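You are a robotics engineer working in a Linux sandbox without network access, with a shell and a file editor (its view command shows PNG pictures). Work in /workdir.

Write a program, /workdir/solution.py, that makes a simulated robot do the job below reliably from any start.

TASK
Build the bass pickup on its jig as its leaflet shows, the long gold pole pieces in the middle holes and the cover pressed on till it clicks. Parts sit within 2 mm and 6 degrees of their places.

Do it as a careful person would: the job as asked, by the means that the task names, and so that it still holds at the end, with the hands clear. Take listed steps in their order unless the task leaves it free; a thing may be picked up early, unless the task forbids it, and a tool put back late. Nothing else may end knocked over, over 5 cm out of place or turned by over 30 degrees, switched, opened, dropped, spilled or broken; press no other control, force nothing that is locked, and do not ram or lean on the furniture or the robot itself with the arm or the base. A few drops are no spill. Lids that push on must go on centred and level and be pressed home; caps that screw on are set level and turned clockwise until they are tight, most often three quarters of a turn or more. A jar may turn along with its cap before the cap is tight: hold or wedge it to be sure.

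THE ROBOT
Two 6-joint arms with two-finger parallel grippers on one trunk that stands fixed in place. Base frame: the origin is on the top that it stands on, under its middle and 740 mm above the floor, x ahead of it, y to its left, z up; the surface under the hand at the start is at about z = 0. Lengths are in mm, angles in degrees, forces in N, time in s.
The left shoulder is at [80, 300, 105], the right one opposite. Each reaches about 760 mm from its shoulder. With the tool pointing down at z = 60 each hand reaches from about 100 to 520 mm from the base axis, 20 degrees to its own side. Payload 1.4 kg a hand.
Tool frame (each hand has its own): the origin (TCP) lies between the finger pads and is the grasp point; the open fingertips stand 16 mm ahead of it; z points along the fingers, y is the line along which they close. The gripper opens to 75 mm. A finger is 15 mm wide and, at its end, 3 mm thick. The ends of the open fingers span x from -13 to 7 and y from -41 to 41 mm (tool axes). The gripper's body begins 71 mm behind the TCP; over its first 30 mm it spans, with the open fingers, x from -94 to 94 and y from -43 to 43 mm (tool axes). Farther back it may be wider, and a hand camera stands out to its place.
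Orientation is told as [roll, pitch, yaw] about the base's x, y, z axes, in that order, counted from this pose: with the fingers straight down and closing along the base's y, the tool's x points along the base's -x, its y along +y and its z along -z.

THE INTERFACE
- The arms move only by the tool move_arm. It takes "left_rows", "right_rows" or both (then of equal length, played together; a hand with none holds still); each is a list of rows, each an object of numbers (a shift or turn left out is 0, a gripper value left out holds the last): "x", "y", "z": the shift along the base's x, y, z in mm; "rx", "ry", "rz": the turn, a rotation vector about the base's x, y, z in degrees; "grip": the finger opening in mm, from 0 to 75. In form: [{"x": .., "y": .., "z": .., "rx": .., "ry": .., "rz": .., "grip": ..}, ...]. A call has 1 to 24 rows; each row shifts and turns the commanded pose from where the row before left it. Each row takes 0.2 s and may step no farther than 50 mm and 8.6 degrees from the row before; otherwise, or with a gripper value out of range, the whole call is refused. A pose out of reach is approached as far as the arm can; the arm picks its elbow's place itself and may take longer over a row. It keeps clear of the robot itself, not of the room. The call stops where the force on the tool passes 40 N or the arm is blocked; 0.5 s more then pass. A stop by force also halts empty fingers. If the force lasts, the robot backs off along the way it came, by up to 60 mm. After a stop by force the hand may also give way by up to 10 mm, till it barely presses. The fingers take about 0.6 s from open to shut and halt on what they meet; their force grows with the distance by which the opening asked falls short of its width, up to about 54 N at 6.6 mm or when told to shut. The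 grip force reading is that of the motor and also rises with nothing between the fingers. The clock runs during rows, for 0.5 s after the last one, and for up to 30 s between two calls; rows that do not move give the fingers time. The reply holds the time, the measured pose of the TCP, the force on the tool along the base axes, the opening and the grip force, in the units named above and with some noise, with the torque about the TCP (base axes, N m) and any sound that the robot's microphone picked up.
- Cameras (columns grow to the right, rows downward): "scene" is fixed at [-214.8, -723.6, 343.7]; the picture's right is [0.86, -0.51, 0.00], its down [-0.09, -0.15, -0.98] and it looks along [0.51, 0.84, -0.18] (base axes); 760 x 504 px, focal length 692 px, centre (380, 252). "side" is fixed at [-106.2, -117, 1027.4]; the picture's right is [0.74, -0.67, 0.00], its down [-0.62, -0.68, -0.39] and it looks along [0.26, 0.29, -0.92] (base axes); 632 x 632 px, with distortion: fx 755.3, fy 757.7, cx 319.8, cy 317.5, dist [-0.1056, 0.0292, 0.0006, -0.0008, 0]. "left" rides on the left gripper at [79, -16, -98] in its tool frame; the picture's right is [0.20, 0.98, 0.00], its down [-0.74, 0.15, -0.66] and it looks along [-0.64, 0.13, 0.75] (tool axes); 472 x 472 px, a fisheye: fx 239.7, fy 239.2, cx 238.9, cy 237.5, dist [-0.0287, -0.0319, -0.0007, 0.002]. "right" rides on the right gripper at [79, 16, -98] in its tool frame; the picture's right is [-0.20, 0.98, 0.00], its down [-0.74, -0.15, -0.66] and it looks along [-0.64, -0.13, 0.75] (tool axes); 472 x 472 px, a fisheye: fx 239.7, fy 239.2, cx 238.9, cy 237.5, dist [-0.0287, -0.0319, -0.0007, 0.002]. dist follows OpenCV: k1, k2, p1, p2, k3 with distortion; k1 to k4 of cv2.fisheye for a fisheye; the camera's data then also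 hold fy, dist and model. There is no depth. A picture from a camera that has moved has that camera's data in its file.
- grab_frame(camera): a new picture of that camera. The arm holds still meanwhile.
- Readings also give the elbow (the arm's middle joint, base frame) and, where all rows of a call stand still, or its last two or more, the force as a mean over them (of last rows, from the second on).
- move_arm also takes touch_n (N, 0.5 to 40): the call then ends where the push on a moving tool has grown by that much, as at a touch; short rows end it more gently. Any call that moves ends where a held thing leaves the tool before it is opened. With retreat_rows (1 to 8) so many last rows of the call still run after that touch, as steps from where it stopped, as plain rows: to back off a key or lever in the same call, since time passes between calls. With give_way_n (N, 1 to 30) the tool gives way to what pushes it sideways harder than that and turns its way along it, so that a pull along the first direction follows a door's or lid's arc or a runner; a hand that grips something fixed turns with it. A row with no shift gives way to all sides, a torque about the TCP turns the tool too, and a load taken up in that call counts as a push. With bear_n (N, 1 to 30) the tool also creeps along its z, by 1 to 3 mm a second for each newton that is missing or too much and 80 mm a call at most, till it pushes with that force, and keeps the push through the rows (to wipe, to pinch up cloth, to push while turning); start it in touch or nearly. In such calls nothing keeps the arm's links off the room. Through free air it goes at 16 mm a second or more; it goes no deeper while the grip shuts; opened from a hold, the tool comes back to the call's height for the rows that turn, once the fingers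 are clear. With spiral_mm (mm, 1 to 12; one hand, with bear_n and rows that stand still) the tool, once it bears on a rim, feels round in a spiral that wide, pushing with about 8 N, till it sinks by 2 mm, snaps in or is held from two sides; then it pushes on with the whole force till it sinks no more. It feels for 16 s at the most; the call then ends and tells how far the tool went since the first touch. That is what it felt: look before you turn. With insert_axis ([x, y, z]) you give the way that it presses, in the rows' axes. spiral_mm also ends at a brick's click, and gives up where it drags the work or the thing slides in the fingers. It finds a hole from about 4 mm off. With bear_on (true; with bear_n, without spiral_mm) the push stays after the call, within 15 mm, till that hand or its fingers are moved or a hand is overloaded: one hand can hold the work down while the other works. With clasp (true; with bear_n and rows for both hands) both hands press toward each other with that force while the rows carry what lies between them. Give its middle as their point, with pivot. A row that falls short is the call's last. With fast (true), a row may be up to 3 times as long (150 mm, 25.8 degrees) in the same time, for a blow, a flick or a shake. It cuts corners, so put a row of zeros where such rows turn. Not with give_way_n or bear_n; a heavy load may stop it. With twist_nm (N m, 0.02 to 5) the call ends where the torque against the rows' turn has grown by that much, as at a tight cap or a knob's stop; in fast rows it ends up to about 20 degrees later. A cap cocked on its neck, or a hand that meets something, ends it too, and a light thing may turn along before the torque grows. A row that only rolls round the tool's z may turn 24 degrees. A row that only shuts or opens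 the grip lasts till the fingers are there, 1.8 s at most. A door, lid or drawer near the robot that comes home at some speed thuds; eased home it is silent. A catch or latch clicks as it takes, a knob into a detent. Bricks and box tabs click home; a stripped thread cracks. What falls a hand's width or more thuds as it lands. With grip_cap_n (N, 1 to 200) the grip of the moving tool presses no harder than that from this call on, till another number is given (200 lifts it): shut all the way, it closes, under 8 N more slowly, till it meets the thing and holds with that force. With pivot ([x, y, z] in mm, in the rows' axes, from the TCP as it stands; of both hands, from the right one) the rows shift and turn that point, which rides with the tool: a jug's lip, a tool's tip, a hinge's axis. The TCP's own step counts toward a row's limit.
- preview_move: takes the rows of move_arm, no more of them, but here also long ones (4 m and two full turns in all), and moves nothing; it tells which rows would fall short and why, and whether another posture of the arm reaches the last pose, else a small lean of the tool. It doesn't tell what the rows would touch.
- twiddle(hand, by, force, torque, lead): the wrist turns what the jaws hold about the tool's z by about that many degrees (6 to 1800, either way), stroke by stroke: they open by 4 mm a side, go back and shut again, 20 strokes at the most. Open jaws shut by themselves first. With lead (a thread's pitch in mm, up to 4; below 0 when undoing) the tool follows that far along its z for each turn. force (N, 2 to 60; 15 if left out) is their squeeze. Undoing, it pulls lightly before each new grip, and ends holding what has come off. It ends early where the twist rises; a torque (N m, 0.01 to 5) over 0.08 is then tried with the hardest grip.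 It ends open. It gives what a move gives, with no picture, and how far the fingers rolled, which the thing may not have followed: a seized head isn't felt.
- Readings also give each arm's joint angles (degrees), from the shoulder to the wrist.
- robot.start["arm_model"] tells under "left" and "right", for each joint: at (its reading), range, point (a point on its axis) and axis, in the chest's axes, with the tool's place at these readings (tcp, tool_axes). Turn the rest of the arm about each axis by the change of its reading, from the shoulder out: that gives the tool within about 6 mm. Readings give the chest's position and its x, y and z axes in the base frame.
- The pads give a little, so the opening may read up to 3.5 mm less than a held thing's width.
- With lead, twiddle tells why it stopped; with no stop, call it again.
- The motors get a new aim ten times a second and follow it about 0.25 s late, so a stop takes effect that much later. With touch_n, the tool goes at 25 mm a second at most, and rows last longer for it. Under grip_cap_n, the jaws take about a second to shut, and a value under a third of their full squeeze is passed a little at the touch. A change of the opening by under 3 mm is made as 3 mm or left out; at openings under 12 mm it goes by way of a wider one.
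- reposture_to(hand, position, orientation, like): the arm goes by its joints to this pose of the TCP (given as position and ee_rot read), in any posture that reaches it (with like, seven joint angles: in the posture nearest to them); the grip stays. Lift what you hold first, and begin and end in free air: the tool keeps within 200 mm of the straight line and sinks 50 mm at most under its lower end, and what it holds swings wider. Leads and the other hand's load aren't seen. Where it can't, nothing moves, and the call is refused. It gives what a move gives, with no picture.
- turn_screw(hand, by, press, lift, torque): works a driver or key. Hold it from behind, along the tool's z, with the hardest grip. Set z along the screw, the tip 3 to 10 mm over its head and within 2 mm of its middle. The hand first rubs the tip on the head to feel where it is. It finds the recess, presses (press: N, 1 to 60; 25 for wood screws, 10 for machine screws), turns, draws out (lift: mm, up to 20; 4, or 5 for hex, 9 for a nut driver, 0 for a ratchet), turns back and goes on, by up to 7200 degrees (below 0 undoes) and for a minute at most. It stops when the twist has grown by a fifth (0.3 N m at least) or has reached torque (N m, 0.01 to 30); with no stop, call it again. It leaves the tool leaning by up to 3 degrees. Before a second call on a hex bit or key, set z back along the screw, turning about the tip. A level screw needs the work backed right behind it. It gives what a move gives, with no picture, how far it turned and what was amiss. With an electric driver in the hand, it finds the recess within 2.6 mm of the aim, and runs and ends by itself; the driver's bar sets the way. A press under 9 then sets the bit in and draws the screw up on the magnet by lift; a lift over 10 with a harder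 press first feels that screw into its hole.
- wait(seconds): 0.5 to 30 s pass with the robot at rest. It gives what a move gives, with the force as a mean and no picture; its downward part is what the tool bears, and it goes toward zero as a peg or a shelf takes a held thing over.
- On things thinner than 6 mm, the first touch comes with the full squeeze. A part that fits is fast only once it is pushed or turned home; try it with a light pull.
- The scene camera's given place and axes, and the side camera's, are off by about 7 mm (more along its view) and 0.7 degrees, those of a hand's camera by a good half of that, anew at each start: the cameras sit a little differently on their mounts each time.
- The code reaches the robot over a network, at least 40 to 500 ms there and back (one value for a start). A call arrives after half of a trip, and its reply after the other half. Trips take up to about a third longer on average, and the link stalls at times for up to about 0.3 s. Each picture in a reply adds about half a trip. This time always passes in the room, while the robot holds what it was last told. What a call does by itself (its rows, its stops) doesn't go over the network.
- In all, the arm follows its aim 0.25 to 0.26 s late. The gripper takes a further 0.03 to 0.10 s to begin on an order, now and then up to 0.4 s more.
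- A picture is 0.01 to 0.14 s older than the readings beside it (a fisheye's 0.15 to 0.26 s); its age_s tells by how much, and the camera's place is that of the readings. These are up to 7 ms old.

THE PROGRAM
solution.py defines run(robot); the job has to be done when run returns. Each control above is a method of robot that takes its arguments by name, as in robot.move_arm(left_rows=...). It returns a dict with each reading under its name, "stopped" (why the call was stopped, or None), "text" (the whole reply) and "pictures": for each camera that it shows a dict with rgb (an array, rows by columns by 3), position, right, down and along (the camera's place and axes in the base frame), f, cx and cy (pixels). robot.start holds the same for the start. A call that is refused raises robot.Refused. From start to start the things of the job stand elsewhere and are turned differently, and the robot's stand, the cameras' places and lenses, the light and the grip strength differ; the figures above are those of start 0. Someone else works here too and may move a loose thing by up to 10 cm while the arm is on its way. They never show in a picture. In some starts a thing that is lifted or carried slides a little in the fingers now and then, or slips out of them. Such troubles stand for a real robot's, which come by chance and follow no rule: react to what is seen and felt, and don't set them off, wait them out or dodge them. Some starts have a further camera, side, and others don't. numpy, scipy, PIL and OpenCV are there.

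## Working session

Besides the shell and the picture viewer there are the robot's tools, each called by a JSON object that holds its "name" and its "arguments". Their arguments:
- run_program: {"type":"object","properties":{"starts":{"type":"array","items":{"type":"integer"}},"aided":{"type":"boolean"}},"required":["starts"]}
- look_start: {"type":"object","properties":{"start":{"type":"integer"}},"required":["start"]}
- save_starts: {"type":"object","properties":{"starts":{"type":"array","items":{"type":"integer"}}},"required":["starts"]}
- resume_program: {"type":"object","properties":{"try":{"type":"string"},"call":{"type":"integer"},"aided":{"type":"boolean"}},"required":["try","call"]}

Start 0 reads:
time_s: 0.0
left_position: [307.2, 292.8, 120.2]
left_ee_rot: [-1.0, -0.1, 0.4]
left_force: [0.4, -0.7, -0.2]
left_torque: [-0.04, 0.0, 0.03]
left_grip_width: 75.0
left_gripper_force: 0.0
left_joint angles: [0.8, 4.0, 0.0, 101.5, 74.4, 89.0, 1.1]
left_elbow: [99.0, 299.0, 367.9]
right_position: [400.1, -292.4, 123.6]
right_ee_rot: [1.2, 0.1, -0.5]
right_force: [-0.1, 0.9, -0.1]
right_torque: [0.03, -0.05, -0.01]
right_grip_width: 75.0
right_gripper_force: 0.1
right_joint angles: [0.5, 25.3, 0.0, 73.9, 80.9, 88.8, 1.0]
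right_elbow: [192.9, -299.1, 344.1]
chest position: [-0.1, -0.0, 105.0]
chest axes: [[1.0, 0.0, 0.0], [0.0, 1.0, 0.0], [0.0, 0.0, 1.0]]
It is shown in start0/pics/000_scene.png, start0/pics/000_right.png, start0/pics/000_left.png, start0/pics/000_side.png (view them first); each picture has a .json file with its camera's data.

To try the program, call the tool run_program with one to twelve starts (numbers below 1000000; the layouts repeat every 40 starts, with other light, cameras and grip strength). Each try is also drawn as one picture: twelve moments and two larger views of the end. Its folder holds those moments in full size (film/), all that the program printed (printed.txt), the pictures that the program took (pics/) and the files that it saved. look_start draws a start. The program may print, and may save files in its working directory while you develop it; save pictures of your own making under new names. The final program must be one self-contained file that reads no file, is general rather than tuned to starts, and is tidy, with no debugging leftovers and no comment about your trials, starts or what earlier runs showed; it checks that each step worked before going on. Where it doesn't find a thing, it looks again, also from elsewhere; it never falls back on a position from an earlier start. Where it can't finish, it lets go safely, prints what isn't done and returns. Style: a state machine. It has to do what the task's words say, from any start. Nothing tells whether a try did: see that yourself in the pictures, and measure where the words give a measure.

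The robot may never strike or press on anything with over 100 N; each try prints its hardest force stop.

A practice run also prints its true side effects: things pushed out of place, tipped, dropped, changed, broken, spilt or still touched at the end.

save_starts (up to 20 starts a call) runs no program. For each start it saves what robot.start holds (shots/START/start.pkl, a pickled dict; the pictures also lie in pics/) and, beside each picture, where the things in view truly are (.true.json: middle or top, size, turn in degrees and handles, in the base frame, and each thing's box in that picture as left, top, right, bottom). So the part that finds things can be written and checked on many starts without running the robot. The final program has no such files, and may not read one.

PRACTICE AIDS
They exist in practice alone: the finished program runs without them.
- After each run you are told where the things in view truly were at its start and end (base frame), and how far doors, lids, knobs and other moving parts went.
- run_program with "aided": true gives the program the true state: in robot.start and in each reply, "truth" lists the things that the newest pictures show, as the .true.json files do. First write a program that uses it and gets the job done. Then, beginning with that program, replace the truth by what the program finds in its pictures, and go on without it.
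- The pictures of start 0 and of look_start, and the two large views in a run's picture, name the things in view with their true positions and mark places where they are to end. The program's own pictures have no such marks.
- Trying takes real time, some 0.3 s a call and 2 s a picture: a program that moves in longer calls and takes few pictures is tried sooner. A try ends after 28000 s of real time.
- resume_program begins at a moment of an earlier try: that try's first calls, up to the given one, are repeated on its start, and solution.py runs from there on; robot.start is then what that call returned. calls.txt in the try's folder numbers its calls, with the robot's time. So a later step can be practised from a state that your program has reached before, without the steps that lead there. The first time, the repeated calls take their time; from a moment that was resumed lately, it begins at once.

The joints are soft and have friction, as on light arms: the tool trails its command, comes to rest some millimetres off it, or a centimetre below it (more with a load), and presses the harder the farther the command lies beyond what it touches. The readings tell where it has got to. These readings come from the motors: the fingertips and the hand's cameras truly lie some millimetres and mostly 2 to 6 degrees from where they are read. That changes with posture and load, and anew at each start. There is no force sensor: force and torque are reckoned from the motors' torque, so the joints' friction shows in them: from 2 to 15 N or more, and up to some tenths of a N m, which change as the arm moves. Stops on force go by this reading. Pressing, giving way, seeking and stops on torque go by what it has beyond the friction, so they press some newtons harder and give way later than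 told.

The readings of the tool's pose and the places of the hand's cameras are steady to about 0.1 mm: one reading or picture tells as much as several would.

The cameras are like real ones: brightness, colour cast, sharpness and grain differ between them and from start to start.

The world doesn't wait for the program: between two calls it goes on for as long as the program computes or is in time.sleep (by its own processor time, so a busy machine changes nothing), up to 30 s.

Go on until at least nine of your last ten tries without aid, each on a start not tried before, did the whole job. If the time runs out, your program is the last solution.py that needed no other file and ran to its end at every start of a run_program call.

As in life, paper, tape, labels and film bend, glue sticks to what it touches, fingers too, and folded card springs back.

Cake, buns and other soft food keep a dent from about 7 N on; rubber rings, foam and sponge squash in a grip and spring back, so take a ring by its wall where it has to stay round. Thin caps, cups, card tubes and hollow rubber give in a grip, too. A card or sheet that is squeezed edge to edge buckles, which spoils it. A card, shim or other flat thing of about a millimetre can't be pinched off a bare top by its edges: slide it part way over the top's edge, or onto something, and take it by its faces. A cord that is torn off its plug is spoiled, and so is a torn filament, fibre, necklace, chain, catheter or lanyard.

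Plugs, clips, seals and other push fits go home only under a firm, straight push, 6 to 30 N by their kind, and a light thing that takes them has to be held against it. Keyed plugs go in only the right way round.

```bash
cd /workdir; ls -laR . | head -50; nproc; free -g; python3 -V
```

```text
.:
total 16
drwxr-xr-x  4 agent agent 4096 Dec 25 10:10 .
drwxr-xr-x 22 root  root  4096 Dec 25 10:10 ..
drwxr-xr-x  2 agent agent 4096 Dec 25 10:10 pics
drwxr-xr-x  3 agent agent 4096 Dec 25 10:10 start0

./pics:
total 8
drwxr-xr-x 2 agent agent 4096 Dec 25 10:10 .
drwxr-xr-x 4 agent agent 4096 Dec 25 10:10 ..

./start0:
total 12
drwxr-xr-x 3 agent agent 4096 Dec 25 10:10 .
drwxr-xr-x 4 agent agent 4096 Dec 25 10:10 ..
drwxr-xr-x 2 agent agent 4096 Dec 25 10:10 pics

./start0/pics:
total 1920
drwxr-xr-x 2 agent agent   4096 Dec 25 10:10 .
drwxr-xr-x 3 agent agent   4096 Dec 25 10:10 ..
-rw-r--r-- 1 agent agent    273 Jan  1  1970 000_left.json
-rw-r--r-- 1 agent agent 331986 Jan  1  1970 000_left.png
-rw-r--r-- 1 agent agent    273 Jan  1  1970 000_right.json
-rw-r--r-- 1 agent agent 320142 Jan  1  1970 000_right.png
-rw-r--r-- 1 agent agent    195 Jan  1  1970 000_scene.json
-rw-r--r-- 1 agent agent 596079 Jan  1  1970 000_scene.png
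-rw-r--r-- 1 agent agent    277 Jan  1  1970 000_side.json
-rw-r--r-- 1 agent agent 682837 Jan  1  1970 000_side.png
2
               total        used        free      shared  buff/cache   available
Mem:               3           0           3           0           0           3
Swap:              0           0           0
Python 3.13.15
```

View /workdir/start0/pics/000_scene.png

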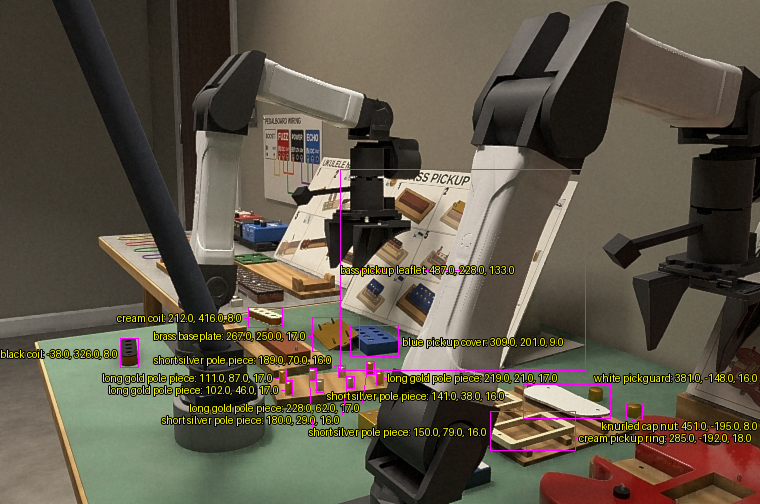

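View /workdir/start0/pics/000_right.png

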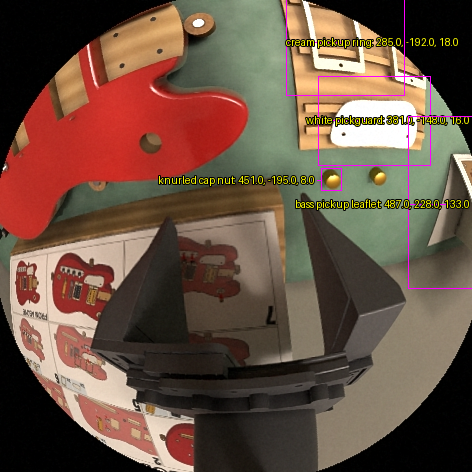

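View /workdir/start0/pics/000_left.png

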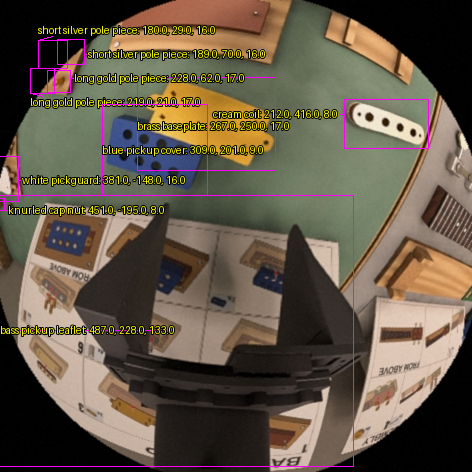

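View /workdir/start0/pics/000_side.png

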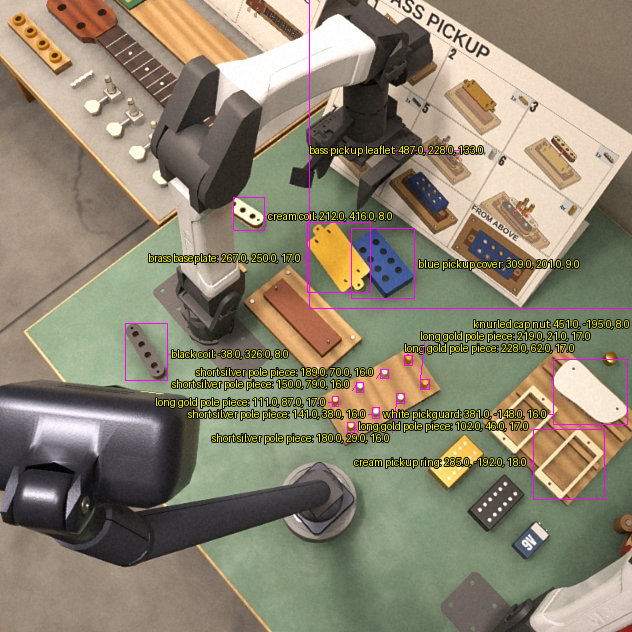

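{"name": "save_starts", "arguments": {"starts": [0,1,2,3,4,5,6,7,8,9,10,11,12,13,14,15,16,17,18,19]}}

```text
shots/0: start.pkl, pics/000_scene.true.json, pics/000_right.true.json, pics/000_left.true.json, pics/000_side.true.json
shots/1: start.pkl, pics/000_scene.true.json, pics/000_right.true.json, pics/000_left.true.json, pics/000_side.true.json
shots/2: start.pkl, pics/000_scene.true.json, pics/000_right.true.json, pics/000_left.true.json, pics/000_side.true.json
shots/3: start.pkl, pics/000_scene.true.json, pics/000_right.true.json, pics/000_left.true.json, pics/000_side.true.json
shots/4: start.pkl, pics/000_scene.true.json, pics/000_right.true.json, pics/000_left.true.json, pics/000_side.true.json
shots/5: start.pkl, pics/000_scene.true.json, pics/000_right.true.json, pics/000_left.true.json, pics/000_side.true.json
shots/6: start.pkl, pics/000_scene.true.json, pics/000_right.true.json, pics/000_left.true.json, pics/000_side.true.json
shots/7: start.pkl, pics/000_scene.true.json, pics/000_right.true.json, pics/000_left.true.json, pics/000_side.true.json
shots/8: start.pkl, pics/000_scene.true.json, pics/000_right.true.json, pics/000_left.true.json, pics/000_side.true.json
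shots/9: start.pkl, pics/000_scene.true.json, pics/000_right.true.json, pics/000_left.true.json, pics/000_side.true.json
shots/10: start.pkl, pics/000_scene.true.json, pics/000_right.true.json, pics/000_left.true.json, pics/000_side.true.json
shots/11: start.pkl, pics/000_scene.true.json, pics/000_right.true.json, pics/000_left.true.json, pics/000_side.true.json
shots/12: start.pkl, pics/000_scene.true.json, pics/000_right.true.json, pics/000_left.true.json, pics/000_side.true.json
shots/13: start.pkl, pics/000_scene.true.json, pics/000_right.true.json, pics/000_left.true.json, pics/000_side.true.json
shots/14: start.pkl, pics/000_scene.true.json, pics/000_right.true.json, pics/000_left.true.json, pics/000_side.true.json
shots/15: start.pkl, pics/000_scene.true.json, pics/000_right.true.json, pics/000_left.true.json, pics/000_side.true.json
shots/16: start.pkl, pics/000_scene.true.json, pics/000_right.true.json, pics/000_left.true.json, pics/000_side.true.json
shots/17: start.pkl, pics/000_scene.true.json, pics/000_right.true.json, pics/000_left.true.json, pics/000_side.true.json
shots/18: start.pkl, pics/000_scene.true.json, pics/000_right.true.json, pics/000_left.true.json, pics/000_side.true.json
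shots/19: start.pkl, pics/000_scene.true.json, pics/000_right.true.json, pics/000_left.true.json, pics/000_side.true.json
```

```bash
cd /workdir; cat start0/pics/*.json; ls shots shots/0 shots/0/*; pip list 2>/dev/null
```

```text
{"position": [227.1, 278.0, 217.9], "right": [-0.2102, 0.9775, -0.0177], "down": [0.7361, 0.1701, 0.6552], "along": [0.6435, 0.1247, -0.7553], "f": 239.7, "cx": 238.9, "cy": 237.5, "fy": 239.2, "dist": [-0.0287, -0.0319, -0.0007, 0.002], "model": "fisheye", "age_s": 0.181}{"position": [322.6, -277.6, 221.5], "right": [0.2094, 0.9776, 0.0209], "down": [0.7377, -0.172, 0.6528], "along": [0.6417, -0.1214, -0.7573], "f": 239.7, "cx": 238.9, "cy": 237.5, "fy": 239.2, "dist": [-0.0287, -0.0319, -0.0007, 0.002], "model": "fisheye", "age_s": 0.167}{"position": [-214.8, -723.6, 343.7], "right": [0.8577, -0.5141, 0.0], "down": [-0.0911, -0.152, -0.9842], "along": [0.506, 0.8442, -0.1772], "f": 692.4, "cx": 380.0, "cy": 252.0, "age_s": 0.051}{"position": [-106.2, -117.0, 1027.4], "right": [0.7401, -0.6725, 0.0], "down": [-0.6202, -0.6825, -0.3868], "along": [0.2601, 0.2862, -0.9222], "f": 755.3, "cx": 319.8, "cy": 317.5, "fy": 757.7, "dist": [-0.1056, 0.0292, 0.0006, -0.0008, 0], "model": "radial", "age_s": 0.062}shots/0/start.pkl

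shots:
0
1
10
11
12
13
14
15
16
17
18
19
2
3
4
5
6
7
8
9

shots/0:
pics
start.pkl

shots/0/pics:
000_left.json
000_left.png
000_left.true.json
000_right.json
000_right.png
000_right.true.json
000_scene.json
000_scene.png
000_scene.true.json
000_side.json
000_side.png
000_side.true.json
```

{"name": "save_starts", "arguments": {"starts": [20,21,22,23,24,25,26,27,28,29,30,31,32,33,34,35,36,37,38,39]}}

```text
shots/20: start.pkl, pics/000_scene.true.json, pics/000_right.true.json, pics/000_left.true.json, pics/000_side.true.json
shots/21: start.pkl, pics/000_scene.true.json, pics/000_right.true.json, pics/000_left.true.json, pics/000_side.true.json
shots/22: start.pkl, pics/000_scene.true.json, pics/000_right.true.json, pics/000_left.true.json, pics/000_side.true.json
shots/23: start.pkl, pics/000_scene.true.json, pics/000_right.true.json, pics/000_left.true.json, pics/000_side.true.json
shots/24: start.pkl, pics/000_scene.true.json, pics/000_right.true.json, pics/000_left.true.json, pics/000_side.true.json
shots/25: start.pkl, pics/000_scene.true.json, pics/000_right.true.json, pics/000_left.true.json, pics/000_side.true.json
shots/26: start.pkl, pics/000_scene.true.json, pics/000_right.true.json, pics/000_left.true.json, pics/000_side.true.json
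shots/27: start.pkl, pics/000_scene.true.json, pics/000_right.true.json, pics/000_left.true.json, pics/000_side.true.json
shots/28: start.pkl, pics/000_scene.true.json, pics/000_right.true.json, pics/000_left.true.json, pics/000_side.true.json
shots/29: start.pkl, pics/000_scene.true.json, pics/000_right.true.json, pics/000_left.true.json, pics/000_side.true.json
shots/30: start.pkl, pics/000_scene.true.json, pics/000_right.true.json, pics/000_left.true.json, pics/000_side.true.json
shots/31: start.pkl, pics/000_scene.true.json, pics/000_right.true.json, pics/000_left.true.json, pics/000_side.true.json
shots/32: start.pkl, pics/000_scene.true.json, pics/000_right.true.json, pics/000_left.true.json, pics/000_side.true.json
shots/33: start.pkl, pics/000_scene.true.json, pics/000_right.true.json, pics/000_left.true.json, pics/000_side.true.json
shots/34: start.pkl, pics/000_scene.true.json, pics/000_right.true.json, pics/000_left.true.json, pics/000_side.true.json
shots/35: start.pkl, pics/000_scene.true.json, pics/000_right.true.json, pics/000_left.true.json, pics/000_side.true.json
shots/36: start.pkl, pics/000_scene.true.json, pics/000_right.true.json, pics/000_left.true.json, pics/000_side.true.json
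shots/37: start.pkl, pics/000_scene.true.json, pics/000_right.true.json, pics/000_left.true.json, pics/000_side.true.json
shots/38: start.pkl, pics/000_scene.true.json, pics/000_right.true.json, pics/000_left.true.json, pics/000_side.true.json
shots/39: start.pkl, pics/000_scene.true.json, pics/000_right.true.json, pics/000_left.true.json, pics/000_side.true.json
```

```bash
cd /workdir; cat shots/0/pics/000_side.true.json | python3 -m json.tool --compact | head -c 7000; echo; python3 -c "
import pickle
s=pickle.load(open('shots/0/start.pkl','rb'))
for k,v in s.items():
    if k=='pictures':
        for c,p in v.items(): print(c,{a:(b if a!='rgb' else b.shape) for a,b in p.items()})
    else: print(k,repr(v))
"; python3 -c "
import numpy,scipy,cv2,PIL;print(numpy.__version__,scipy.__version__,cv2.__version__,PIL.__version__)
import importlib.metadata as m
print([d.name for d in m.distributions()])"; which gcc g++ cc
```

```text
{"time_s":0.0,"things":[{"name":"brass baseplate","centre":[267.0,250.0,17.0],"size":[124.0,54.0,14.0],"yaw":-100.0,"tilt":22,"foot_top_z":[0.0,34.0],"box":[307,222,370,292]},{"name":"black coil","centre":[-38.0,326.0,8.0],"size":[92.0,23.0,16.0],"yaw":81.0,"tilt":0,"foot_top_z":[0.0,16.0],"box":[125,323,167,380]},{"name":"cream coil","centre":[212.0,416.0,8.0],"size":[92.0,23.0,16.0],"yaw":102.0,"tilt":0,"foot_top_z":[0.0,16.0],"box":[233,197,264,230]},{"name":"short silver pole piece","centre":[141.0,38.0,16.0],"size":[10.0,10.0,20.0],"yaw":-102.0,"tilt":0,"foot_top_z":[6.0,26.0],"box":[372,407,379,418]},{"name":"long gold pole piece","centre":[228.0,62.0,17.0],"size":[10.0,10.0,22.0],"yaw":-102.0,"tilt":0,"foot_top_z":[6.0,28.0],"box":[404,355,412,365]},{"name":"long gold pole piece","centre":[111.0,87.0,17.0],"size":[10.0,10.0,22.0],"yaw":-102.0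,"tilt":0,"foot_top_z":[6.0,28.0],"box":[332,396,338,406]},{"name":"short silver pole piece","centre":[180.0,29.0,16.0],"size":[10.0,10.0,20.0],"yaw":-102.0,"tilt":0,"foot_top_z":[6.0,26.0],"box":[396,393,404,403]},{"name":"short silver pole piece","centre":[189.0,70.0,16.0],"size":[10.0,10.0,20.0],"yaw":-102.0,"tilt":0,"foot_top_z":[6.0,26.0],"box":[380,369,388,378]},{"name":"long gold pole piece","centre":[102.0,46.0,17.0],"size":[10.0,10.0,22.0],"yaw":-102.0,"tilt":0,"foot_top_z":[6.0,28.0],"box":[347,422,354,432]},{"name":"long gold pole piece","centre":[219.0,21.0,17.0],"size":[10.0,10.0,22.0],"yaw":-102.0,"tilt":0,"foot_top_z":[6.0,28.0],"box":[420,379,429,389]},{"name":"short silver pole piece","centre":[150.0,79.0,16.0],"size":[10.0,10.0,20.0],"yaw":-102.0,"tilt":0,"foot_top_z":[6.0,26.0],"box":[356,382,363,392]},{"name":"blue pickup cover","centre":[309.0,201.0,9.0],"size":[98.0,52.0,19.0],"yaw":-98.0,"tilt":0,"foot_top_z":[0.0,19.0],"box":[351,228,414,298]},{"name":"knurled cap nut","centre":[451.0,-195.0,8.0],"size":[18.0,18.0,15.0],"yaw":-90.0,"tilt":0,"foot_top_z":[0.0,15.0],"box":[634,381,645,395]},{"name":"white pickguard","centre":[381.0,-148.0,16.0],"size":[108.0,55.0,3.0],"yaw":-90.0,"tilt":0,"foot_top_z":[14.0,17.0],"box":[553,359,627,424]},{"name":"cream pickup ring","centre":[285.0,-192.0,18.0],"size":[48.0,92.0,7.0],"yaw":-90.0,"tilt":0,"foot_top_z":[14.0,21.0],"box":[533,429,604,499]},{"name":"bass pickup leaflet","centre":[487.0,228.0,133.0],"size":[420.0,193.0,265.0],"yaw":-84.0,"tilt":0,"foot_top_z":[0.0,265.0],"box":[309,-9,642,308]}]}

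stopped None
text 'time_s: 0.0\nleft_position: [307.2, 292.8, 120.2]\nleft_ee_rot: [-1.0, -0.1, 0.4]\nleft_force: [0.4, -0.7, -0.2]\nleft_torque: [-0.04, 0.0, 0.03]\nleft_grip_width: 75.0\nleft_gripper_force: 0.0\nleft_joint angles: [0.8, 4.0, 0.0, 101.5, 74.4, 89.0, 1.1]\nleft_elbow: [99.0, 299.0, 367.9]\nright_position: [400.1, -292.4, 123.6]\nright_ee_rot: [1.2, 0.1, -0.5]\nright_force: [-0.1, 0.9, -0.1]\nright_torque: [0.03, -0.05, -0.01]\nright_grip_width: 75.0\nright_gripper_force: 0.1\nright_joint angles: [0.5, 25.3, 0.0, 73.9, 80.9, 88.8, 1.0]\nright_elbow: [192.9, -299.1, 344.1]\nchest position: [-0.1, -0.0, 105.0]\nchest axes: [[1.0, 0.0, 0.0], [0.0, 1.0, 0.0], [0.0, 0.0, 1.0]]'
time_s 0.0
left_position [307.2, 292.8, 120.2]
left_ee_rot [-1.0, -0.1, 0.4]
left_force [0.4, -0.7, -0.2]
left_torque [-0.04, 0.0, 0.03]
left_grip_width 75.0
left_gripper_force 0.0
left_joint angles [0.8, 4.0, 0.0, 101.5, 74.4, 89.0, 1.1]
left_elbow [99.0, 299.0, 367.9]
right_position [400.1, -292.4, 123.6]
right_ee_rot [1.2, 0.1, -0.5]
right_force [-0.1, 0.9, -0.1]
right_torque [0.03, -0.05, -0.01]
right_grip_width 75.0
right_gripper_force 0.1
right_joint angles [0.5, 25.3, 0.0, 73.9, 80.9, 88.8, 1.0]
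right_elbow [192.9, -299.1, 344.1]
chest position [-0.1, -0.0, 105.0]
chest axes [[1.0, 0.0, 0.0], [0.0, 1.0, 0.0], [0.0, 0.0, 1.0]]
scene {'position': array([-214.8, -723.6,  343.7]), 'right': array([ 0.8577, -0.5141,  0.    ]), 'down': array([-0.0911, -0.152 , -0.9842]), 'along': array([ 0.506 ,  0.8442, -0.1772]), 'f': 692.4, 'cx': 380.0, 'cy': 252.0, 'age_s': 0.051, 'rgb': (504, 760, 3)}
right {'position': array([ 322.6, -277.6,  221.5]), 'right': array([0.2094, 0.9776, 0.0209]), 'down': array([ 0.7377, -0.172 ,  0.6528]), 'along': array([ 0.6417, -0.1214, -0.7573]), 'f': 239.7, 'cx': 238.9, 'cy': 237.5, 'fy': 239.2, 'dist': array([-0.0287, -0.0319, -0.0007,  0.002 ]), 'model': 'fisheye', 'age_s': 0.167, 'rgb': (472, 472, 3)}
left {'position': array([227.1, 278. , 217.9]), 'right': array([-0.2102,  0.9775, -0.0177]), 'down': array([0.7361, 0.1701, 0.6552]), 'along': array([ 0.6435,  0.1247, -0.7553]), 'f': 239.7, 'cx': 238.9, 'cy': 237.5, 'fy': 239.2, 'dist': array([-0.0287, -0.0319, -0.0007,  0.002 ]), 'model': 'fisheye', 'age_s': 0.181, 'rgb': (472, 472, 3)}
side {'position': array([-106.2, -117. , 1027.4]), 'right': array([ 0.7401, -0.6725,  0.    ]), 'down': array([-0.6202, -0.6825, -0.3868]), 'along': array([ 0.2601,  0.2862, -0.9222]), 'f': 755.3, 'cx': 319.8, 'cy': 317.5, 'fy': 757.7, 'dist': array([-0.1056,  0.0292,  0.0006, -0.0008,  0.    ]), 'model': 'radial', 'age_s': 0.062, 'rgb': (632, 632, 3)}
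arm_model {'left': {'at': [0.76, 4.02, 0.0, 101.51, 74.37, 89.0, 1.11], 'range': [[-148.0, 173.0], [-88.0, 118.0], [0.0, 0.0], [2.0, 175.0], [-88.0, 88.0], [2.0, 178.0], [-118.0, 118.0]], 'point': [[60.0, 300.0, -40.9], [80.0, 299.7, 0.0], [80.0, 299.7, 0.0], [98.5, 299.5, 263.4], [350.6, 296.1, 255.6], [390.2, 295.6, 181.6], [350.8, 295.5, 146.3]], 'axis': [[0.0, 0.0, -1.0], [0.0133, 0.9999, 0.0], [0.0, 0.0, 0.0], [0.0133, 0.9999, 0.0], [0.0133, 0.9999, 0.0], [0.9999, -0.0133, 0.0016], [-0.0014, 0.0175, 0.9998]], 'slides': [False, False, False, False, False, False, False], 'tcp': [307.0, 293.0, 15.2], 'tool_axes': [[-1.0, -0.0061, -0.0013], [-0.0061, 0.9998, -0.0175], [0.0014, -0.0175, -0.9998]]}, 'right': {'at': [0.54, 25.29, 0.0, 73.91, 80.85, 88.76, 1.0], 'range': [[-148.0, 173.0], [-88.0, 118.0], [0.0, 0.0], [2.0, 175.0], [-88.0, 88.0], [2.0, 178.0], [-118.0, 118.0]], 'point': [[60.0, -300.0, -40.9], [80.0, -299.8, 0.0], [80.0, -299.8, 0.0], [192.8, -298.7, 238.7], [444.2, -296.3, 258.8], [483.6, -296.0, 184.8], [444.1, -295.6, 149.5]], 'axis': [[0.0, 0.0, 1.0], [-0.0095, 1.0, 0.0], [0.0, 0.0, 0.0], [-0.0095, 1.0, 0.0], [-0.0095, 1.0, 0.0], [-1.0, -0.0095, 0.0008], [-0.001, 0.0217, -0.9998]], 'slides': [False, False, False, False, False, False, False], 'tcp': [400.0, -292.4, 18.6], 'tool_axes': [[-1.0, 0.008, 0.0012], [0.008, 0.9997, 0.0216], [-0.001, 0.0217, -0.9998]]}}
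2.3.5 1.16.1 4.12.0 12.3.0
['opencv-python-headless', 'PyOpenGL', 'scipy', 'pillow', 'fsspec', 'numpy', 'absl-py', 'glfw', 'mujoco', 'etils', 'typing_extensions', 'importlib_resources', 'zipp']which: no gcc in (/usr/local/sbin:/usr/local/bin:/usr/sbin:/usr/bin:/sbin:/bin)
which: no g++ in (/usr/local/sbin:/usr/local/bin:/usr/sbin:/usr/bin:/sbin:/bin)
which: no cc in (/usr/local/sbin:/usr/local/bin:/usr/sbin:/usr/bin:/sbin:/bin)
```

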